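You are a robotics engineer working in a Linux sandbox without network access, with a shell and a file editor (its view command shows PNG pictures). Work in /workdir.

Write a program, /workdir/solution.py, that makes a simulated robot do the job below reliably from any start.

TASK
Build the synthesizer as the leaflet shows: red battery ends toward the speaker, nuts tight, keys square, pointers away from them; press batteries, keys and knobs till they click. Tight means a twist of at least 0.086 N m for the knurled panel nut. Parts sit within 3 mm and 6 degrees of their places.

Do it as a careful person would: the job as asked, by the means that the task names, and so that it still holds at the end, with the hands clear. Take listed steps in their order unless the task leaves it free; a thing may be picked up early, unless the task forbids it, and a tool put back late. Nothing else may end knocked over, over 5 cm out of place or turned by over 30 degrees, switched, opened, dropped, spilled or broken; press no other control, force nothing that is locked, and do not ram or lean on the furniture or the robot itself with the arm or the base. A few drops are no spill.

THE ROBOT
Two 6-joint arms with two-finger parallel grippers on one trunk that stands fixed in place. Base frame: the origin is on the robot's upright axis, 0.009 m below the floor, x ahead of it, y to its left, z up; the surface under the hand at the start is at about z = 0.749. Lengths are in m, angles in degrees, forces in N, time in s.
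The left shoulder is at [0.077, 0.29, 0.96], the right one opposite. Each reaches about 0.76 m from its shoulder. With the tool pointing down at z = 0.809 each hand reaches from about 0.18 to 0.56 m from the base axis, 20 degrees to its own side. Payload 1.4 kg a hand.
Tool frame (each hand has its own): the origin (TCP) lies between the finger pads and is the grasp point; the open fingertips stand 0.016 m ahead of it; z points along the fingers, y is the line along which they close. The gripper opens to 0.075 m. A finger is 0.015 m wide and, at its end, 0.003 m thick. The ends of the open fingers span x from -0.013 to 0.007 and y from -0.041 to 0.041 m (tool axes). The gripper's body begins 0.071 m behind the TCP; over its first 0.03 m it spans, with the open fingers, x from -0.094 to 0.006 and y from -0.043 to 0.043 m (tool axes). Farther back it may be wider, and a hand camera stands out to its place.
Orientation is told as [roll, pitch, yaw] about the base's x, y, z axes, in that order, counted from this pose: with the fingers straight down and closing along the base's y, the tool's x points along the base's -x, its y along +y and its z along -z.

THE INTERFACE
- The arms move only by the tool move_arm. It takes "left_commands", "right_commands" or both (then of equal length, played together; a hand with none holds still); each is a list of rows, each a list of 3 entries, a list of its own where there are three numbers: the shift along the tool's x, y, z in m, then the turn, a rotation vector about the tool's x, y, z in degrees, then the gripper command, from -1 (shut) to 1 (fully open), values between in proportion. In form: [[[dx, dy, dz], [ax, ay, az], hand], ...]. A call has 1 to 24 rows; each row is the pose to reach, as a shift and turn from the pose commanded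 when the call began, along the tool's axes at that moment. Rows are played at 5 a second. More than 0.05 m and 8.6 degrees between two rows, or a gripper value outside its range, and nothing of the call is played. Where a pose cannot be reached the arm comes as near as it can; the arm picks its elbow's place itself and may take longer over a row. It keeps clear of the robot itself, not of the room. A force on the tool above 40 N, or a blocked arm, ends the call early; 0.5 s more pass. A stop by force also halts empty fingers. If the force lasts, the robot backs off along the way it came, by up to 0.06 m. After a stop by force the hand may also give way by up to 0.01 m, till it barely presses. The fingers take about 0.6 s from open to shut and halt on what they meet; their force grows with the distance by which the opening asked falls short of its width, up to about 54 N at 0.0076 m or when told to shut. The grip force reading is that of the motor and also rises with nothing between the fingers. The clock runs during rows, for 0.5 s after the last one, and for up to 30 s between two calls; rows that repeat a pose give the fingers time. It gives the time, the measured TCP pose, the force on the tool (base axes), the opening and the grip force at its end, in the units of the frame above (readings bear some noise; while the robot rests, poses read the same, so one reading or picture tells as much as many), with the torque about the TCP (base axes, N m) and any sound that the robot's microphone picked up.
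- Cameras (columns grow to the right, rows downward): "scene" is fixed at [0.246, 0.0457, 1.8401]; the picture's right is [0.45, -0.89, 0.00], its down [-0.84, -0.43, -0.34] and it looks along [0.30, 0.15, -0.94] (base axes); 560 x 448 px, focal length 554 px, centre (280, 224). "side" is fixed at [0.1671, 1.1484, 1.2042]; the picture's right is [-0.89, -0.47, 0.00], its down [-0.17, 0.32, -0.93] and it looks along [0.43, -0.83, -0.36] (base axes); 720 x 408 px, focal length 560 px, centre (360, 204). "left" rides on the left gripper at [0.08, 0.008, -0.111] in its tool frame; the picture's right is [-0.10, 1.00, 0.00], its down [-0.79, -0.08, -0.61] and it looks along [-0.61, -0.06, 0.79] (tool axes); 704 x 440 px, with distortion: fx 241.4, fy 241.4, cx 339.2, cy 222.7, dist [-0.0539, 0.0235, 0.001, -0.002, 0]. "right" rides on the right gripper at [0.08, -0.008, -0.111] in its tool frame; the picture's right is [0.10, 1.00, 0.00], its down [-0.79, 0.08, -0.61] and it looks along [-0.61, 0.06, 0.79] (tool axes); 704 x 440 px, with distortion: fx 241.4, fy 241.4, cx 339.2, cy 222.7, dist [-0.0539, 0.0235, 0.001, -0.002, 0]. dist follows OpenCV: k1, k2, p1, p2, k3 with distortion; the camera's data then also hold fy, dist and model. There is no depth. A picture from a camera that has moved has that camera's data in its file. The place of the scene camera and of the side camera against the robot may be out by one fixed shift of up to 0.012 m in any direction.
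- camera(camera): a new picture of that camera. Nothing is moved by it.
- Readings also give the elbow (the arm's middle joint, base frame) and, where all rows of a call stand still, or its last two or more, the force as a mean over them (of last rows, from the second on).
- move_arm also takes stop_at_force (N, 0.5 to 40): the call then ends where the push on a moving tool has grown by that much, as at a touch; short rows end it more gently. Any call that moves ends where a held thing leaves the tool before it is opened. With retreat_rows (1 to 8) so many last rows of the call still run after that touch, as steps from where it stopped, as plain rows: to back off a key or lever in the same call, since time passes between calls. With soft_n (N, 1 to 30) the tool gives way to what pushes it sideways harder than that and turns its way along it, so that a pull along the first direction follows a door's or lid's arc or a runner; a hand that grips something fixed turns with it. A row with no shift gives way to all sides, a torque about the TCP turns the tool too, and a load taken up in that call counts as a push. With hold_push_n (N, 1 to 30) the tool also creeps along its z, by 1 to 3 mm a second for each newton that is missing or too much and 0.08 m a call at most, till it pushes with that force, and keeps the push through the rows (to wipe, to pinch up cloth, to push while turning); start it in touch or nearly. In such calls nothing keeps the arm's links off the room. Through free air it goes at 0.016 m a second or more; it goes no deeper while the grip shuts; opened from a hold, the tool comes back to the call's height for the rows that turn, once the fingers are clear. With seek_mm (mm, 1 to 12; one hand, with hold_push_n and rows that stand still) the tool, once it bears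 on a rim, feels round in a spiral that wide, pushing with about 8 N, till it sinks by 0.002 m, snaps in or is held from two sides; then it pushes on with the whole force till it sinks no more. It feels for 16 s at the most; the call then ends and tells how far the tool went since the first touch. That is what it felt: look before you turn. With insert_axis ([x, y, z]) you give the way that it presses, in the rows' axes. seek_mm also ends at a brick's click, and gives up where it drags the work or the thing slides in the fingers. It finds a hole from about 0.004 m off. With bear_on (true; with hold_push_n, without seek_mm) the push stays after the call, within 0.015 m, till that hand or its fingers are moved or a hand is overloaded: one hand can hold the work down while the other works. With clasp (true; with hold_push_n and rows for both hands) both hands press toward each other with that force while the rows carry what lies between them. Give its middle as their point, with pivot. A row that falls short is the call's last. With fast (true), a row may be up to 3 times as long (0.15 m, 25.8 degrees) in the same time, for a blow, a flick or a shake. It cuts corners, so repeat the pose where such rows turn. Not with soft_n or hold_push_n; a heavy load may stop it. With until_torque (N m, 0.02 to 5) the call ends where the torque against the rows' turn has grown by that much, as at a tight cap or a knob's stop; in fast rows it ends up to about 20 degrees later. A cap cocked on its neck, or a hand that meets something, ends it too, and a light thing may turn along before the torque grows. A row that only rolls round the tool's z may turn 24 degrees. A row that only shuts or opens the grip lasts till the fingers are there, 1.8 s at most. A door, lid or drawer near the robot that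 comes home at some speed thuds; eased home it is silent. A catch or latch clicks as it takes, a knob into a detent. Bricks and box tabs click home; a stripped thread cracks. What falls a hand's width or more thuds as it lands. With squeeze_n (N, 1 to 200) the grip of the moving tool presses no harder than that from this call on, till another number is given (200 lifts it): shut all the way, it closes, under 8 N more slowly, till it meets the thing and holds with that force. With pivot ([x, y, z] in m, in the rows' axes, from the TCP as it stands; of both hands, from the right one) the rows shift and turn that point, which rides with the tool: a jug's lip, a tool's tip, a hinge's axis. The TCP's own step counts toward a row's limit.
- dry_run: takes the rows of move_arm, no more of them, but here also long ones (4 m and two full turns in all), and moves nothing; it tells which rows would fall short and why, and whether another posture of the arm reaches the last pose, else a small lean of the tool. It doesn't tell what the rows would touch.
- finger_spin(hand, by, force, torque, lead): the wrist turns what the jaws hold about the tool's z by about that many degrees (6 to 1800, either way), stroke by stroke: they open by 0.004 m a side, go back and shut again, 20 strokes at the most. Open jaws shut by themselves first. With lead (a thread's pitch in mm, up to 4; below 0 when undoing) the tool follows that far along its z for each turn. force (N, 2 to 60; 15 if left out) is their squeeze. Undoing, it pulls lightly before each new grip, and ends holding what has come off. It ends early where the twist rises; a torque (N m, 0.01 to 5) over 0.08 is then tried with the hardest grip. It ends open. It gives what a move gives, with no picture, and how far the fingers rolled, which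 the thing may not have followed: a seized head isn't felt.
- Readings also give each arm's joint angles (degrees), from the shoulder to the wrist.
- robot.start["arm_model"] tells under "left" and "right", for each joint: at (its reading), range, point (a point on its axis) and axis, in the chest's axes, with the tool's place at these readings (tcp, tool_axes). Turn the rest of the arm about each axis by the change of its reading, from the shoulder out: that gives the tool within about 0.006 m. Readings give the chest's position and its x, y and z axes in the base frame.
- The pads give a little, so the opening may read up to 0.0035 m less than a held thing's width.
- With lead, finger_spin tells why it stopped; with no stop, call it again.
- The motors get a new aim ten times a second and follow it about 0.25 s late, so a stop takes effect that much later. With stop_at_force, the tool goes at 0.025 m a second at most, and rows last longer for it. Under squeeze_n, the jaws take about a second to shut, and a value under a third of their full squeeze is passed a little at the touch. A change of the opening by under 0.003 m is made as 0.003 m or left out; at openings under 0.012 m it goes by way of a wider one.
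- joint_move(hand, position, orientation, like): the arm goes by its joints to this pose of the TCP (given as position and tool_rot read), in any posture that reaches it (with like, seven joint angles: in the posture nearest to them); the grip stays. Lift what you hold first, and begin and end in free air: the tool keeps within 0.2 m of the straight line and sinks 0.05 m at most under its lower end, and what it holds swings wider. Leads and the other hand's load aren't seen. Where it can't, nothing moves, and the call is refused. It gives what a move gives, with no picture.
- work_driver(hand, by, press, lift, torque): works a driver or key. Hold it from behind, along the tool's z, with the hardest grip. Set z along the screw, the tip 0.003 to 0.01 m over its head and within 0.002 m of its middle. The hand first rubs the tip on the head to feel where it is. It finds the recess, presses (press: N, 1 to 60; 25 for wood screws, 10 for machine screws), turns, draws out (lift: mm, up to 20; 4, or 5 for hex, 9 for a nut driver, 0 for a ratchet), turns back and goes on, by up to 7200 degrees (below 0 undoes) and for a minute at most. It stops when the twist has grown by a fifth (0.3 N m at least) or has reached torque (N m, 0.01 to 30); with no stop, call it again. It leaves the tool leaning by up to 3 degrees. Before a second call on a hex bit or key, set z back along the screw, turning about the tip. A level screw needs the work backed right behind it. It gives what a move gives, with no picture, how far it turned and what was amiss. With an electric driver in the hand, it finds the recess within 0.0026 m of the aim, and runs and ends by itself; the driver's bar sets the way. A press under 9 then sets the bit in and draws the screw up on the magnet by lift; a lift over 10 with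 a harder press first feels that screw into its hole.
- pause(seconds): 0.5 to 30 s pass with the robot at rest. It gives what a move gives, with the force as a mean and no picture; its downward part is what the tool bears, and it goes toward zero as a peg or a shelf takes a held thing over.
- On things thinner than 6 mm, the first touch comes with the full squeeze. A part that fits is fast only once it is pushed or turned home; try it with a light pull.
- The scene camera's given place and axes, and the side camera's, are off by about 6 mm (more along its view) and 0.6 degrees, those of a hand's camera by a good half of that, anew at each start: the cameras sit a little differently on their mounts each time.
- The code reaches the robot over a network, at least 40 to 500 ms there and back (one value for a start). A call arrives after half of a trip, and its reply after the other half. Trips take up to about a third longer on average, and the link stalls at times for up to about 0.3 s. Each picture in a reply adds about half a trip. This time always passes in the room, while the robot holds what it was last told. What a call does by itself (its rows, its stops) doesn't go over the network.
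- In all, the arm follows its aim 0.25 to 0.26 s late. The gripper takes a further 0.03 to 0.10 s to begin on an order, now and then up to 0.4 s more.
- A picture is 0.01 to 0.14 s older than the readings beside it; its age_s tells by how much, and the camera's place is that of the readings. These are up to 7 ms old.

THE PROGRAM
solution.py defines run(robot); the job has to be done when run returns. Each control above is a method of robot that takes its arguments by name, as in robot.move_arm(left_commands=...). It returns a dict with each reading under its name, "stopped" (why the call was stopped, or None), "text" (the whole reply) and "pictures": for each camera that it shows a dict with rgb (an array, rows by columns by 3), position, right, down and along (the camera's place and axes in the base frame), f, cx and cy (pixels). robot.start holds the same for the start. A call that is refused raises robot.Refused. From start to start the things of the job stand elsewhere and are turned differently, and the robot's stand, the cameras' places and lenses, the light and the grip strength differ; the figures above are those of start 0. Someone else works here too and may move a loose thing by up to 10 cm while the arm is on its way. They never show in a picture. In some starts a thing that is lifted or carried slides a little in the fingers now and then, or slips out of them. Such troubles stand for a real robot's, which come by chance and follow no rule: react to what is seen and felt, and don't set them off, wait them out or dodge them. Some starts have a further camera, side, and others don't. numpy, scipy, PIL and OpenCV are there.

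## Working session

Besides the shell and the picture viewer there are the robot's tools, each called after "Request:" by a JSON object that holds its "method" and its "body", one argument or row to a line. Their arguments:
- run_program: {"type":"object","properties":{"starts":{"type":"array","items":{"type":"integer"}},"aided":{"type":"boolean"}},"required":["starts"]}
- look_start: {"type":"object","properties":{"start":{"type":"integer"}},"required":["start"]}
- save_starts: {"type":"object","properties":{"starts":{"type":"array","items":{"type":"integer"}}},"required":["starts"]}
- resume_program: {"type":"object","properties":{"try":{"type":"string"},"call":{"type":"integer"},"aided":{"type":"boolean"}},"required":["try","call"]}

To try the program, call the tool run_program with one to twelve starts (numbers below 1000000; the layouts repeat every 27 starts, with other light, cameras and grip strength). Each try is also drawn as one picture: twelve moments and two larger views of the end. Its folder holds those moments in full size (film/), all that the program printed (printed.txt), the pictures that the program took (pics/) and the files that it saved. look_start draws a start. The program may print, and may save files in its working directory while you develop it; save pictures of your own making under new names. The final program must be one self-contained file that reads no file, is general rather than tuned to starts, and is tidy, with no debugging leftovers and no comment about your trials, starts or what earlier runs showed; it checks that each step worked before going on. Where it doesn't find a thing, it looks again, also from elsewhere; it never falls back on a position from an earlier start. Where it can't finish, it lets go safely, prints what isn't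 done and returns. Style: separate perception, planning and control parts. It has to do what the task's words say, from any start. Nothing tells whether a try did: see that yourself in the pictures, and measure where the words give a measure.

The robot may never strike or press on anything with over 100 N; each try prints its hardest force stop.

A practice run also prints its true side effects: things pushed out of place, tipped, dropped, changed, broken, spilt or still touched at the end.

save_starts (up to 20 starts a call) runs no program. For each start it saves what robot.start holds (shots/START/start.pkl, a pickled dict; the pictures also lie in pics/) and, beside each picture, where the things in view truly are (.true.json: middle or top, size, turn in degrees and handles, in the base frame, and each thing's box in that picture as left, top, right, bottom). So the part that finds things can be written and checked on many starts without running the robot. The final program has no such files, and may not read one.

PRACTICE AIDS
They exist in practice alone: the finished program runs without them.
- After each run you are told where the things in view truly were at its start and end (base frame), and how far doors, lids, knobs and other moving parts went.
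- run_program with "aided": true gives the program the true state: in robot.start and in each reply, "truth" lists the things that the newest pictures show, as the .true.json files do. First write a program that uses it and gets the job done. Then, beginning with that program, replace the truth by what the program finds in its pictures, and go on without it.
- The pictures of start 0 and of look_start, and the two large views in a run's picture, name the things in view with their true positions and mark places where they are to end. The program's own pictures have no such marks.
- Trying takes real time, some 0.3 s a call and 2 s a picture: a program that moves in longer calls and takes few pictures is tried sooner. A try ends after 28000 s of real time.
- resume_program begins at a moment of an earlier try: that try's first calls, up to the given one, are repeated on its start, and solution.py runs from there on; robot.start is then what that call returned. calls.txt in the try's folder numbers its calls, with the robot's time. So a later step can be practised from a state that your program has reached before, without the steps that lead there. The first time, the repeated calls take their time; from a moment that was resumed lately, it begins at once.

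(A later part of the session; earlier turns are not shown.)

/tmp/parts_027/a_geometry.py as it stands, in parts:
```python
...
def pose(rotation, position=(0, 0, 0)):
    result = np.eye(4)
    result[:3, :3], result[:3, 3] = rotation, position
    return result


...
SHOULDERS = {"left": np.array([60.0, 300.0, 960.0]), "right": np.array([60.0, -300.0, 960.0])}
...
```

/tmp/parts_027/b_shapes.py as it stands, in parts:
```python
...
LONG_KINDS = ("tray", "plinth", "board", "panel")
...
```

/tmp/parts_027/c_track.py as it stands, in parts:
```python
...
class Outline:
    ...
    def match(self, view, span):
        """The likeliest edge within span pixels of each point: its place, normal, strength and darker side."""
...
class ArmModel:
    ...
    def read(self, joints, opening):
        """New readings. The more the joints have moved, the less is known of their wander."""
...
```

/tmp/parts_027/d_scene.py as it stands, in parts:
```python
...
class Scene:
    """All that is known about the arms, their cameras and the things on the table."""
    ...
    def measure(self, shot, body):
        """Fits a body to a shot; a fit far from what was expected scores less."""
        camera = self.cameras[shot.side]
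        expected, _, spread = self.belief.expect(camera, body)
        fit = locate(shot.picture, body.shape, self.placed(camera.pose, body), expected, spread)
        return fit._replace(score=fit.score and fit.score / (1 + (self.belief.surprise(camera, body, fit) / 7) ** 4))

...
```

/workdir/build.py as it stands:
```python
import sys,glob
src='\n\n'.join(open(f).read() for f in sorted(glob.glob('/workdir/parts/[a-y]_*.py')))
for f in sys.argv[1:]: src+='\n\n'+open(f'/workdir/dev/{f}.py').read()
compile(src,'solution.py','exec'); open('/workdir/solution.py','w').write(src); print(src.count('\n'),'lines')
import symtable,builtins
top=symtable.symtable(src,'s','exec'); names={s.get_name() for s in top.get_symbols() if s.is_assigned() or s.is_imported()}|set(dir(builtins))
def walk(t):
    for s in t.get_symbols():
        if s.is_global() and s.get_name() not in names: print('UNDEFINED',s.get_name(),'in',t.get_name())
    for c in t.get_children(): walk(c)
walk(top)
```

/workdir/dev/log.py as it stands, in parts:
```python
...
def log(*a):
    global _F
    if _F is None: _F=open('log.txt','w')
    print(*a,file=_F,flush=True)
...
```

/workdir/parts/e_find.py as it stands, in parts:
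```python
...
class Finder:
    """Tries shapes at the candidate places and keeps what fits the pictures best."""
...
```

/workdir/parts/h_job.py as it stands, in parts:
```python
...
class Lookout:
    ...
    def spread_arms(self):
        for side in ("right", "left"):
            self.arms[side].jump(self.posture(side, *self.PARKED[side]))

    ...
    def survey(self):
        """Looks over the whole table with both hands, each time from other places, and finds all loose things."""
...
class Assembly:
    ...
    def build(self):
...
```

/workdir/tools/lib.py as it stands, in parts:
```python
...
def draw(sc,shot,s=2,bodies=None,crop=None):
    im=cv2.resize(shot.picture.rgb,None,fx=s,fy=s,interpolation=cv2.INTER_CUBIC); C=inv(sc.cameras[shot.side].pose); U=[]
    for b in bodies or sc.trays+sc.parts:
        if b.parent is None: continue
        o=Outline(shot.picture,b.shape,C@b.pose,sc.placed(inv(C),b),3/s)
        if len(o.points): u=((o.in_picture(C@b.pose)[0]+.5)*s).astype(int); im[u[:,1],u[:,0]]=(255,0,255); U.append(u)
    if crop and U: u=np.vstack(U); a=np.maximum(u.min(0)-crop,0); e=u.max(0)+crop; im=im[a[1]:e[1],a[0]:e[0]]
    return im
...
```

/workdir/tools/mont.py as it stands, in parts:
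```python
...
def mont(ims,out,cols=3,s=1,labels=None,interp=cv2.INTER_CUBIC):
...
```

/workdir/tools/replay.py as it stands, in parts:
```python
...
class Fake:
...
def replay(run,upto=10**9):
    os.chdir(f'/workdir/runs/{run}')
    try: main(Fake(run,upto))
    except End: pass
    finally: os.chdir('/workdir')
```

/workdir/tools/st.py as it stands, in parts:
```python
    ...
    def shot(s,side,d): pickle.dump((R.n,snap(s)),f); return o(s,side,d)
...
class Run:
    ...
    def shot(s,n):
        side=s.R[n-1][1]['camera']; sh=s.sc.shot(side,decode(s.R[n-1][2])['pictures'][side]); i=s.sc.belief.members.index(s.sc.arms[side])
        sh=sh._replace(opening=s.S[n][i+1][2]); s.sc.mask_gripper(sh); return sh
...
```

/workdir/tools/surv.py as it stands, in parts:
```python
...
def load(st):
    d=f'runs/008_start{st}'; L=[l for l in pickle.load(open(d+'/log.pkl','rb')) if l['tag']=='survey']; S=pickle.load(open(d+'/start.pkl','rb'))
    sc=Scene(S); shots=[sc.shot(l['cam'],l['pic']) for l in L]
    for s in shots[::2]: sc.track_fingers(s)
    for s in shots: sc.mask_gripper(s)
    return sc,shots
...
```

```bash
cd /workdir && cat > tools/mount.py <<'E'
exec(open('/workdir/tools/st.py').read().split("if __name__")[0])
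for d in sorted(glob.glob('/workdir/runs/*/states.pkl')):
    f=open(d,'rb'); S=[]
    try:
        while 1: S.append(pickle.load(f))
    except Exception: pass
    def v(s): m=s[1][3][1]; return np.r_[m[:3,3]-SHOULDERS['right'],Rotation.from_matrix(m[:3,:3]).as_rotvec(True),Rotation.from_matrix(s[1][1][1][:3,:3]).as_rotvec(True)[:2]]
    e=[s for s in S if s[0]>44][0]
    print(d.split('/')[-2],v(S[-1]),'after survey',(v(e)-v(S[-1]))[:3].round(1),np.sqrt(np.diag(e[1][0])[18:21]).round(1))
E
python tools/mount.py
cat > /tmp/t2.py <<'E'
exec(open('/workdir/tools/replay.py').read())
R=Fake(sys.argv[1],46); A=Assembly(R); sc=A.scene; o=Scene.track
def tr(s,shot,body,*a,**k):
    m=s.arms['right'].mount; b=m.local[:3,3].copy(); f=o(s,shot,body,*a,**k)
    if f and body.kind!='fingers' and (norm(m.local[:3,3]-b)>1.5): print(shot.side,shot.picture.reported[:3,3].round(),body.name,f'{f.score:.2f}/{f.share:.2f}',m.local[:3,3]-SHOULDERS['right'])
    return f
Scene.track=tr
try: A.build()
except End: pass
E
python /tmp/t2.py 028_start119
```

```text
026_start107 [10.02 -2.82 -1.37 -0.29 -0.91 -0.21  0.07 -1.83] after survey [-0.6 -0.1 -2. ] [2.4 0.7 1.4]
026_start44 [ 0.29  1.6   4.13  0.   -1.18  0.1  -0.04 -0.62] after survey [ 1.2 -1.  -3.1] [2.4 0.7 1.6]
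026_start53 [ 8.53 -2.11 -1.59 -0.26 -1.07 -0.35  0.06 -1.86] after survey [0.8 0.7 1. ] [2.4 0.7 1.4]
026_start71 [-1.23  0.97  2.01 -0.06 -1.1   0.03 -0.06 -0.59] after survey [ 1.8 -1.2 -2.1] [2.4 0.7 1.6]
026_start75 [ 7.97  1.97  4.92 -0.   -1.16 -0.54 -0.18 -1.19] after survey [ 0.6 -0.4  0.2] [2.4 0.7 1.4]
026_start76 [-6.78  0.46  3.47 -0.26 -1.54 -0.46  0.03 -1.39] after survey [ 0.9 -0.4 -0.3] [2.3 0.7 1.5]
026_start80 [ 9.   -2.49 -0.56 -0.26 -1.06 -0.32 -0.01 -1.98] after survey [ 1.   2.1 -0.9] [2.4 0.7 1.5]
026_start82 [-11.74   3.98   4.31  -0.23  -1.79  -0.23   0.08  -0.8 ] after survey [ 2.7  0.4 -1.2] [2.4 0.6 1.3]
026_start90 [ 6.64 -3.28 -1.3  -0.21 -1.38 -0.7   0.09 -0.73] after survey [ 1.2 -0.9  1. ] [2.4 0.7 1.3]
026_start98 [-0.43  0.    1.7   0.06 -1.36  0.18 -0.1  -0.77] after survey [ 2.  -1.1 -1.3] [2.4 0.7 1.6]
027_start108 [ 5.91 -3.16 -0.51 -0.09 -1.28 -0.6   0.09 -0.82] after survey [ 4.  -0.3 -4.3] [2.4 0.7 1.5]
027_start109 [-14.08   3.65   3.34  -0.24  -1.76  -0.4    0.05  -0.85] after survey [ 5.6 -1.9 -1.2] [2.4 0.7 1.3]
027_start110 [-1.7  -1.3   3.58 -0.09 -0.85  0.32 -0.28 -0.59] after survey [ 4.2 -1.7 -2.3] [2.5 0.9 1.7]
027_start111 [10.94 -2.94 -3.28 -0.05 -1.15 -0.54 -0.12 -1.36] after survey [ 1.1 -0.8 -0.3] [2.4 0.7 1.4]
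027_start112 [14.47 -3.79  1.19  0.12 -1.6   0.35 -0.16 -0.45] after survey [ 1.8 -1.1  2.9] [2.4 0.7 1.3]
027_start113 [ 0.79 -3.49  4.19  0.1  -0.44 -0.05 -0.13 -0.99] after survey [ 0.8 -1.3 -0.7] [2.5 0.8 1.4]
027_start114 [-25.97   2.05   3.51   0.09  -0.75   0.42   0.04  -1.09] after survey [ 5.4 -2.8  2.4] [2.4 0.9 1.7]
027_start115 [-2.22 -5.53 -0.61  0.11 -0.72  0.2   0.01 -0.89] after survey [ 2.3 -0.2 -1.2] [2.4 0.7 1.2]
027_start116 [-6.12  3.5   3.67 -0.25 -0.99 -0.35  0.06 -1.29] after survey [ 2.3 -0.9  0.6] [2.4 0.6 1.2]
027_start117 [ 8.57 -2.67  0.98 -0.18 -1.39 -0.65  0.1  -0.78] after survey [ 5.4 -2.8  0.4] [2.4 0.7 1.3]
028_start118 [ 6.4  -5.43  1.78  0.23 -1.16 -0.18  0.1  -0.75] after survey [ 2.8 -4.  -0.5] [2.5 0.8 1.3]
028_start119 [ -7.87  13.47 -13.41   0.25  -3.49  -0.02   0.07  -1.06] after survey [-9.9  2.  -3.5] [2.6 2.6 1.8]
028_start120 [ 4.32  2.94  1.22 -0.32 -0.65 -0.35  0.08 -1.35] after survey [ 0.2 -0.6  8.3] [2.4 0.8 1.3]
028_start121 [-5.18 -3.23  1.79 -0.27 -0.89  0.34 -0.03 -0.68] after survey [ 1.5  1.4 -3. ] [2.5 0.7 1.5]
028_start122 [ 1.4  -1.33 -2.26 -0.04 -0.92 -0.98  0.26 -1.  ] after survey [ 1.3 -1.1 -0.1] [2.6 0.9 1.5]
028_start123 [-1.29  6.22  3.52 -0.04 -1.22 -0.09 -0.   -0.55] after survey [ 1.7 -1.2 -4.3] [2.5 0.7 1.4]
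028_start124 [-12.16   0.55  -4.69   0.38  -1.16   0.25  -0.18  -1.17] after survey [ 5.   0.4 -7.2] [2.5 0.7 1.4]
028_start125 [-1.18  1.96  1.76  0.09 -1.31  0.04 -0.03 -0.52] after survey [ 0.  -0.8 -2. ] [2.4 0.7 1.6]
028_start126 [-0.1  -3.94  1.98  0.08 -0.93 -0.47  0.08 -1.28] after survey [ 2.6 -0.4  1.1] [2.5 0.6 1.3]
028_start127 [13.82  0.9   0.98  0.01 -1.62 -0.12 -0.14 -1.08] after survey [-0.9 -2.6  3.5] [2.4 0.6 1.3]
right [ 193. -180.  995.] right tray 0.66/0.64 [-16.15   0.05 -10.28]
right [ 405. -183. 1037.] right tray 0.48/0.67 [-15.91   0.89 -11.74]
right [ 323. -203.  992.] right tray 0.62/0.53 [-15.47   0.92 -13.92]
right [ 517. -228.  928.] front panel 0.83/0.88 [-14.45   2.58 -14.6 ]
right [ 405. -183. 1037.] front panel 0.61/0.97 [-13.97   2.09 -17.9 ]
left [233. 307. 993.] front panel 0.60/0.21 [-18.19   1.21 -17.17]
right [ 419. -339.  991.] front panel 0.54/1.00 [-17.74   8.63 -17.19]
right [331. -64. 986.] right tray 0.45/0.40 [-17.06  11.24 -18.5 ]
right [ 517. -228.  928.] front panel 0.73/0.88 [-18.16  15.04 -16.79]
```

```bash
cd /workdir && cat > /tmp/t2.py <<'E'
exec(open('/workdir/tools/replay.py').read())
R=Fake(sys.argv[1],46); A=Assembly(R); sc=A.scene; o=Scene.track; ims=[]; L=[]
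def tr(s,shot,body,*a,**k):
    m=s.arms['right'].mount; f=o(s,shot,body,*a,**k)
    if body.name=='right tray' and shot.side=='right' and len(ims)<8:
        g=f or s.measure(shot,body); print(shot.picture.reported[:3,3].round(),bool(f),f'{g.score:.2f}/{g.share:.2f}',m.local[:3,3]-SHOULDERS['right'],s.arms['right'].errors[0]); ims.append(draw(s,shot,1.3)[:400]); L.append(f'{g.score:.2f}')
    return f
Scene.track=tr
om=Scene.measure
def me(s,shot,body):
    f=om(s,shot,body)
    if sys._getframe(1).f_code.co_name=='long_thing' and body.name=='right tray': print('trial',shot.picture.reported[:3,3].round(),body.local[:2,3].round(),f'{f.score:.2f}/{f.share:.2f}')
    return f
Scene.measure=me
try: A.build()
except End: pass
mont(ims[:4],'/tmp/a.png',2,1,L)
E
python /tmp/t2.py 028_start119
```

```text
trial [ 419. -339.  991.] [532. -76.] 0.48/0.41
trial [331. -64. 986.] [532. -76.] 0.54/0.56
trial [ 405. -183. 1037.] [532. -76.] 0.60/0.71
trial [ 405. -183. 1037.] [532. -72.] 0.60/0.71
trial [331. -64. 986.] [528. -75.] 0.54/0.57
trial [ 405. -183. 1037.] [668. -64.] 0.28/0.79
trial [331. -64. 986.] [668. -64.] 0.26/0.71
trial [ 419. -339.  991.] [668. -64.] 0.16/0.72
trial [ 405. -183. 1037.] [668. -76.] 0.28/0.76
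trial [ 405. -183. 1037.] [712. -48.] 0.43/0.76
trial [331. -64. 986.] [712. -48.] 0.40/0.70
trial [ 419. -339.  991.] [712. -48.] 0.38/0.72
trial [ 405. -183. 1037.] [508.  68.] 0.08/0.80
trial [331. -64. 986.] [348. 113.] 0.07/0.84
trial [ 405. -183. 1037.] [536.  -8.] 0.41/0.67
trial [331. -64. 986.] [508.   5.] 0.07/0.80
trial [331. -64. 986.] [528.  68.] 0.11/0.60
trial [ 405. -183. 1037.] [528.  68.] 0.08/0.76
trial [ 236. -338.  997.] [528.  68.] 0.28/0.77
trial [331. -64. 986.] [504.  53.] 0.08/0.67
trial [ 323. -203.  992.] [492.   8.] 0.12/0.51
trial [ 236. -338.  997.] [512. -72.] 0.62/0.68
trial [ 323. -203.  992.] [496. -72.] 0.49/0.45
trial [ 323. -203.  992.] [ 532. -236.] 0.18/0.74
trial [ 207. -269.  994.] [ 292. -260.] 0.21/0.53
trial [ 193. -180.  995.] [ 304. -152.] 0.10/0.78
trial [ 193. -180.  995.] [284. -68.] 0.10/0.69
trial [ 323. -203.  992.] [ 560. -292.] 0.06/0.55
trial [ 419. -339.  991.] [ 616. -296.] 0.04/0.77
trial [ 419. -339.  991.] [656. -84.] 0.14/0.72
trial [ 419. -339.  991.] [572. -76.] 0.12/0.70
trial [ 419. -339.  991.] [ 580. -248.] 0.09/0.94
trial [ 207. -269.  994.] [ 320. -180.] 0.04/0.71
trial [ 193. -180.  995.] [448. -88.] 0.16/0.47
trial [ 193. -180.  995.] [508. -80.] 0.66/0.64
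[ 193. -180.  995.] True 0.66/0.64 [-16.15   0.05 -10.28] [ 0.05  0.04  0.16 -3.65  3.09  1.69]
[331. -64. 986.] False 0.43/0.56 [-16.15   0.05 -10.28] [ 0.05  0.04  0.16 -3.65  3.09  1.69]
[ 405. -183. 1037.] True 0.48/0.67 [-15.91   0.89 -11.74] [ 0.05 -0.15 -0.11 -2.41  3.06  2.05]
[ 323. -203.  992.] True 0.62/0.53 [-15.47   0.92 -13.92] [ 0.04 -0.1  -0.14 -2.2   2.63  2.19]
[ 419. -339.  991.] False 0.30/0.49 [-15.47   0.92 -13.92] [ 0.04 -0.1  -0.14 -2.2   2.63  2.19]
[ 193. -180.  995.] True 0.70/0.65 [-15.47   1.14 -14.13] [ 0.04 -0.09 -0.14 -2.18  2.81  2.32]
[ 207. -269.  994.] True 0.62/0.30 [-15.42   1.   -14.64] [ 0.   -0.01  0.55 -2.32  2.58  1.72]
[ 236. -338.  997.] False 0.46/0.72 [-15.42   1.   -14.64] [ 0.   -0.01  0.55 -2.32  2.58  1.72]
```

View /tmp/a.png

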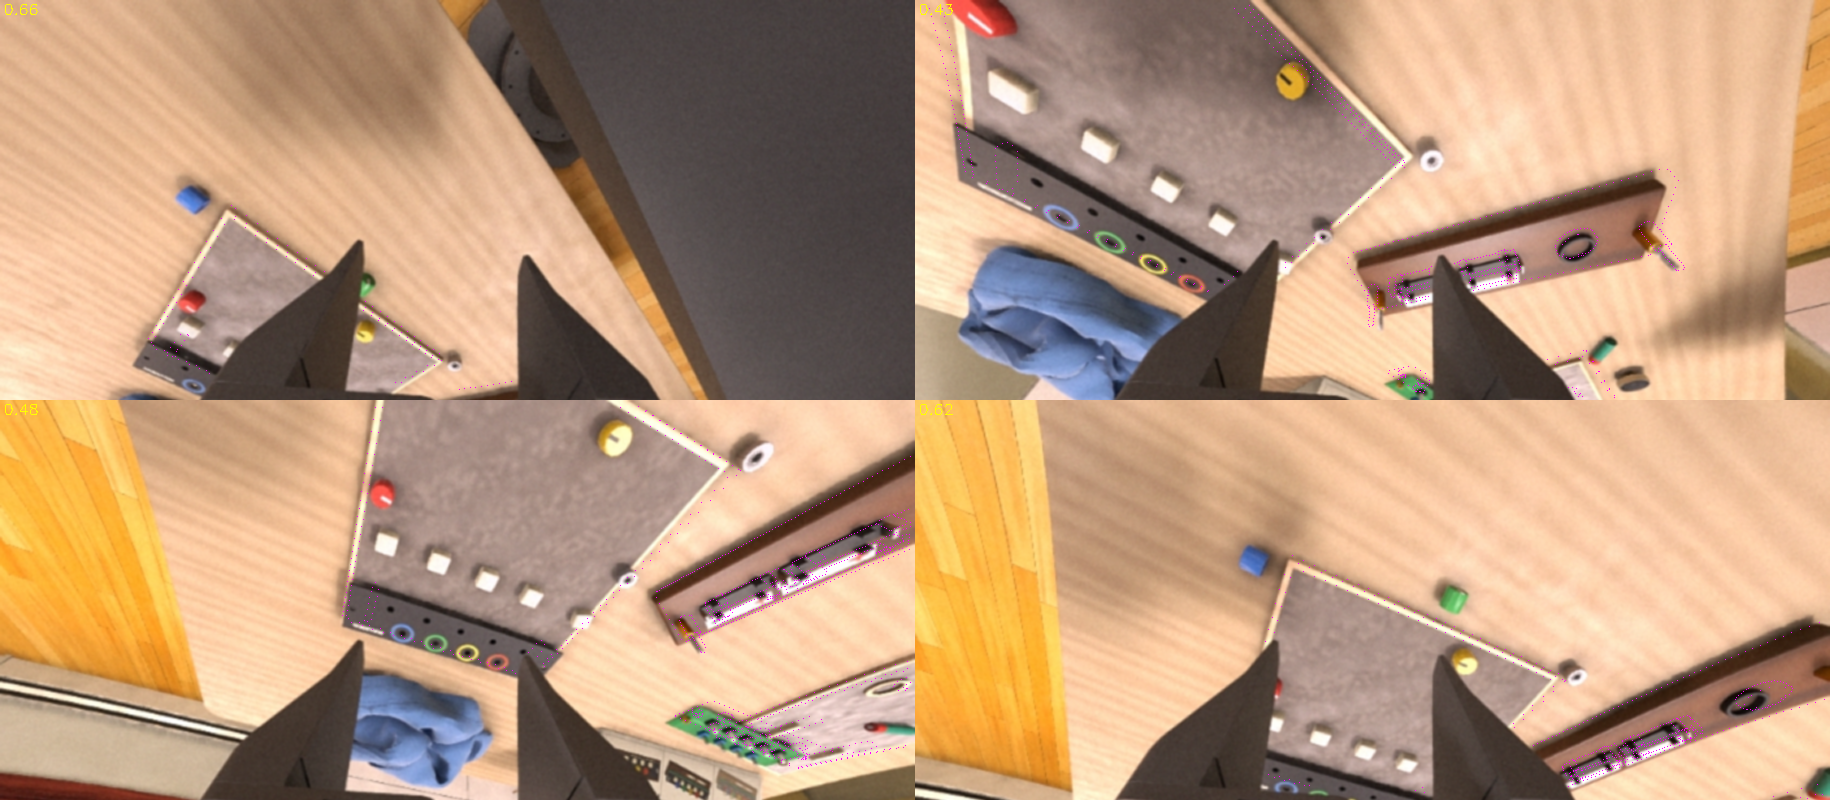

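```bash
cd /workdir && python tools/st.py 028_start122 5 7 145 186; cat > tools/ss.py <<'E'
import re,glob,collections,numpy as np
D=collections.defaultdict(list)
for f in sorted(glob.glob('runs/0*/log.txt')):
    best={}
    for l in open(f,errors='ignore'):
        m=re.match(r'\s+sight ([a-z ]+) (\d+) (-?[\d.]+)@(-?\d+),(-?\d+)',l)
        if m: best.setdefault(m[1],[]).extend((float(a),int(b),int(c)) for a,b,c in re.findall(r'(-?[\d.]+)@(-?\d+),(-?\d+)',l))
        if l.startswith('> ') or l.startswith('   survey'): best={}
        m=re.match(r'\s+inspect  ([a-z ]+) in table \[([^\]]*)\].*true d \[([^\]]*)\]',l)
        if m and m[1] in best:
            p=np.array(m[2].split(),float); d=np.array(m[3].split(),float); c=[s for s,x,y in best[m[1]] if abs(x-p[0])+abs(y-p[1])<3]
            if c: D[m[1].split()[-1],bool(np.linalg.norm(d)<22)].append(max(c))
for k,v in sorted(D.items()): print(k,len(v),np.round(sorted(v)[:12],2),np.median(v))
E
python tools/ss.py
```

```text
('battery', True) 74 [0.51 0.52 0.55 0.56 0.59 0.62 0.62 0.63 0.64 0.64 0.65 0.66] 0.75
('key', False) 1 [0.46] 0.46
('key', True) 285 [0.43 0.45 0.46 0.48 0.48 0.5  0.51 0.51 0.51 0.51 0.54 0.55] 0.76
('knob', True) 167 [0.56 0.57 0.57 0.58 0.58 0.59 0.59 0.59 0.6  0.61 0.61 0.61] 0.71
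('nut', False) 3 [0.39 0.39 0.47] 0.39
('nut', True) 89 [0.39 0.4  0.42 0.42 0.42 0.44 0.47 0.48 0.56 0.58 0.59 0.66] 0.85
('speaker', False) 6 [0.41 0.48 0.48 0.54 0.57 0.57] 0.51
('speaker', True) 38 [0.67 0.69 0.72 0.72 0.74 0.74 0.74 0.74 0.74 0.75 0.75 0.75] 0.77
```

View /tmp/a.png

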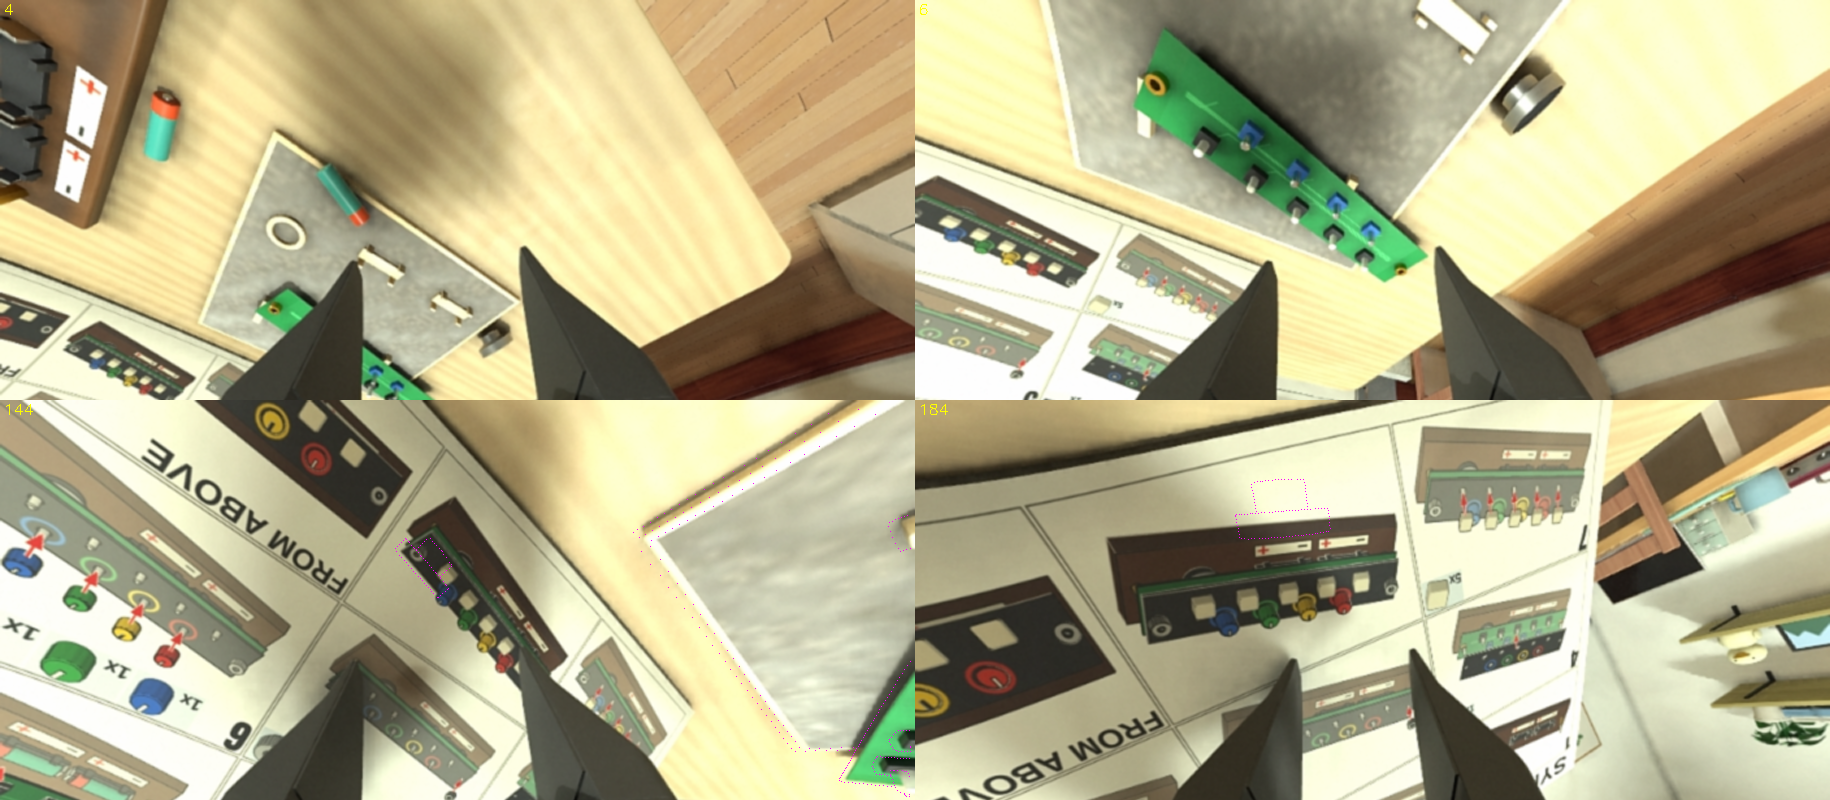

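```bash
cd /workdir && cat dev/log.py && cat > dev/e8.py <<'E'
def _build8(self):
    self.lookout.spread_arms(); self.lookout.survey()
Assembly.build=_build8
E
cat > tools/sv.py <<'E'
# sv.py glob [k/n] [long] : replays first surveys and checks them against the truth
exec(open('/workdir/tools/replay.py').read())
runs=sorted(d.split('/')[-1] for g in sys.argv[1].split(',') for d in glob.glob('/workdir/runs/'+g)); k,n=map(int,sys.argv[2].split('/')) if len(sys.argv)>2 else (0,1)
LONG='long' in sys.argv
if os.environ.get('PATCH'): exec(open(os.environ['PATCH']).read())
if LONG: Finder.small_parts=lambda *a:0
def records(run,_f=records):
    p=f'/tmp/sv_{run}.pkl'
    if not os.path.exists(p): S,R=_f(run); pickle.dump((S,R[:48]),open(p,'wb'))
    return pickle.load(open(p,'rb'))
for run in runs[k::n]:
    t0=time.process_time(); R=Fake(run,48); A=Assembly(R); sc=A.scene
    try: A.lookout.spread_arms(); A.lookout.survey()
    except End: print(run,'END'); continue
    T={}
    for r in [R.start]+[r[2] for r in R.R if r[0]=='camera']:
        for t in r.get('truth') or []: T[t['name'],tuple(np.round(t['centre'],2))]=t
    def d(b):
        c=[np.multiply(t['centre'],1000) for t in T.values() if b.name in t['name'] and (b.kind=='nut' or 'nut' not in t['name'])]
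        return min([b.pose[:3,3]-x for x in c],key=norm) if c else None
    d0=d(sc.plinth)[:2]; bad=[]
    for b in sc.trays+sc.parts:
        if LONG and b.kind not in LONG_KINDS: continue
        if not b.parent: bad.append(b.name+'?')
        elif b.kind!='tray' and d(b) is not None and norm(d(b)[:2]-d0)>7: bad.append(f'{b.name} {norm(d(b)[:2]-d0):.0f}')
    m=sc.arms['right'].mount
    print(run[9:],(d(sc.panel)[:2]-d0).round(1),(m.local[:3,3]-SHOULDERS['right']).round(),f"sy {np.sqrt(sc.belief.covariance[19,19]):.1f} {time.process_time()-t0:.0f}s",*bad,flush=True)
E
python build.py log job e8
```

```text
# ---- dev harness
import pickle, time, os, traceback
np.set_printoptions(precision=2,suppress=True,linewidth=170); cv2.setNumThreads(1)
_F=None
def log(*a):
    global _F
    if _F is None: _F=open('log.txt','w')
    print(*a,file=_F,flush=True)
class Spy:
    def __init__(s,robot):
        s.robot=robot; s.start=robot.start; s.Refused=robot.Refused; s.n=0; s.last=robot.start; s.f=open('replies.pkl','wb'); pickle.dump(robot.start,s.f)
    def __getattr__(s,name):
        def call(**kw):
            s.n+=1
            try: r=getattr(s.robot,name)(**kw)
            except s.Refused as e: log('  #',s.n,name,'REFUSED',e); pickle.dump((name,kw,str(e)),s.f); raise
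            keep=dict(r); keep['pictures']={c:{**p,'rgb':cv2.imencode('.png',p['rgb'],[cv2.IMWRITE_PNG_COMPRESSION,1])[1]} for c,p in r['pictures'].items()}
            pickle.dump((name,kw,keep),s.f); s.f.flush()
            if name!='camera':
                s.last=r; t=[l for l in r['text'].split('\n') if l and not l.startswith(('left_','right_','chest','time','stop')) and 'joints allow' not in l]
                if t or r['stopped']: log('  #',s.n,name,r['time'],(r['stopped'] or '').split('): ')[-1][:60],t)
            return r
        return call
class Hybrid:
    def __init__(s,robot):
        st=os.getcwd().split('start')[-1].split('_')[0]
        run,n=[l.split() for l in open('/workdir/resume.txt') if l.split()[0].split('start')[-1].split('_')[0]==st][-1]
        f=open(f'/workdir/runs/{run}/replies.pkl','rb'); s.start=pickle.load(f); s.R=[pickle.load(f) for _ in range(int(n))]; s.robot=robot; s.Refused=robot.Refused; s.last=s.start
    def __getattr__(s,name):
        def call(**kw):
            while name=='camera' and s.R and s.R[0][0]!='camera': s.R.pop(0)
            if not s.R: return getattr(s.robot,name)(**kw)
            if name!='camera' and s.R[0][0]=='camera': return s.last
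            r=s.R.pop(0)[2]
            if not s.R: log('=== LIVE')
            if isinstance(r,str): raise s.Refused(r)
            if name!='camera': s.last=r
            return {**r,'pictures':{c:{**p,'rgb':cv2.imdecode(p['rgb'],1)} for c,p in r['pictures'].items()}}
        return call
def rel(a,b):
    t=twist_between(a,b); return np.r_[t[:3],np.degrees(t[3:])]
def tpose(t):
    T=shift(*np.multiply(t['centre'],1000))@turn(Z,t['yaw']); k=t['name'].split()[-1]
    return T@{'plinth':shift(z=-33),'board':shift(z=-12),'panel':shift(z=-1.5)}.get(k,np.eye(4))
def polar(h,az,r,z,tilt=0,yaw=0): return shift(*SHOULDERS[h][:2],z)@turn(Z,az)@shift(r)@turn(Z,yaw)@turn(Y,-tilt)@FINGERS_DOWN
_final_run=globals().get("run")
def run(robot):
    t0=time.process_time(); spy=Spy(Hybrid(robot) if robot.start['time']>0 else robot)
    try: main(spy)
    except Exception: log(traceback.format_exc()); print('CRASH')
    import resource; log('mem',resource.getrusage(resource.RUSAGE_SELF).ru_maxrss//1024,'cpu',round(time.process_time()-t0),'calls',spy.n,'time',spy.last['time'])
2334 lines
```

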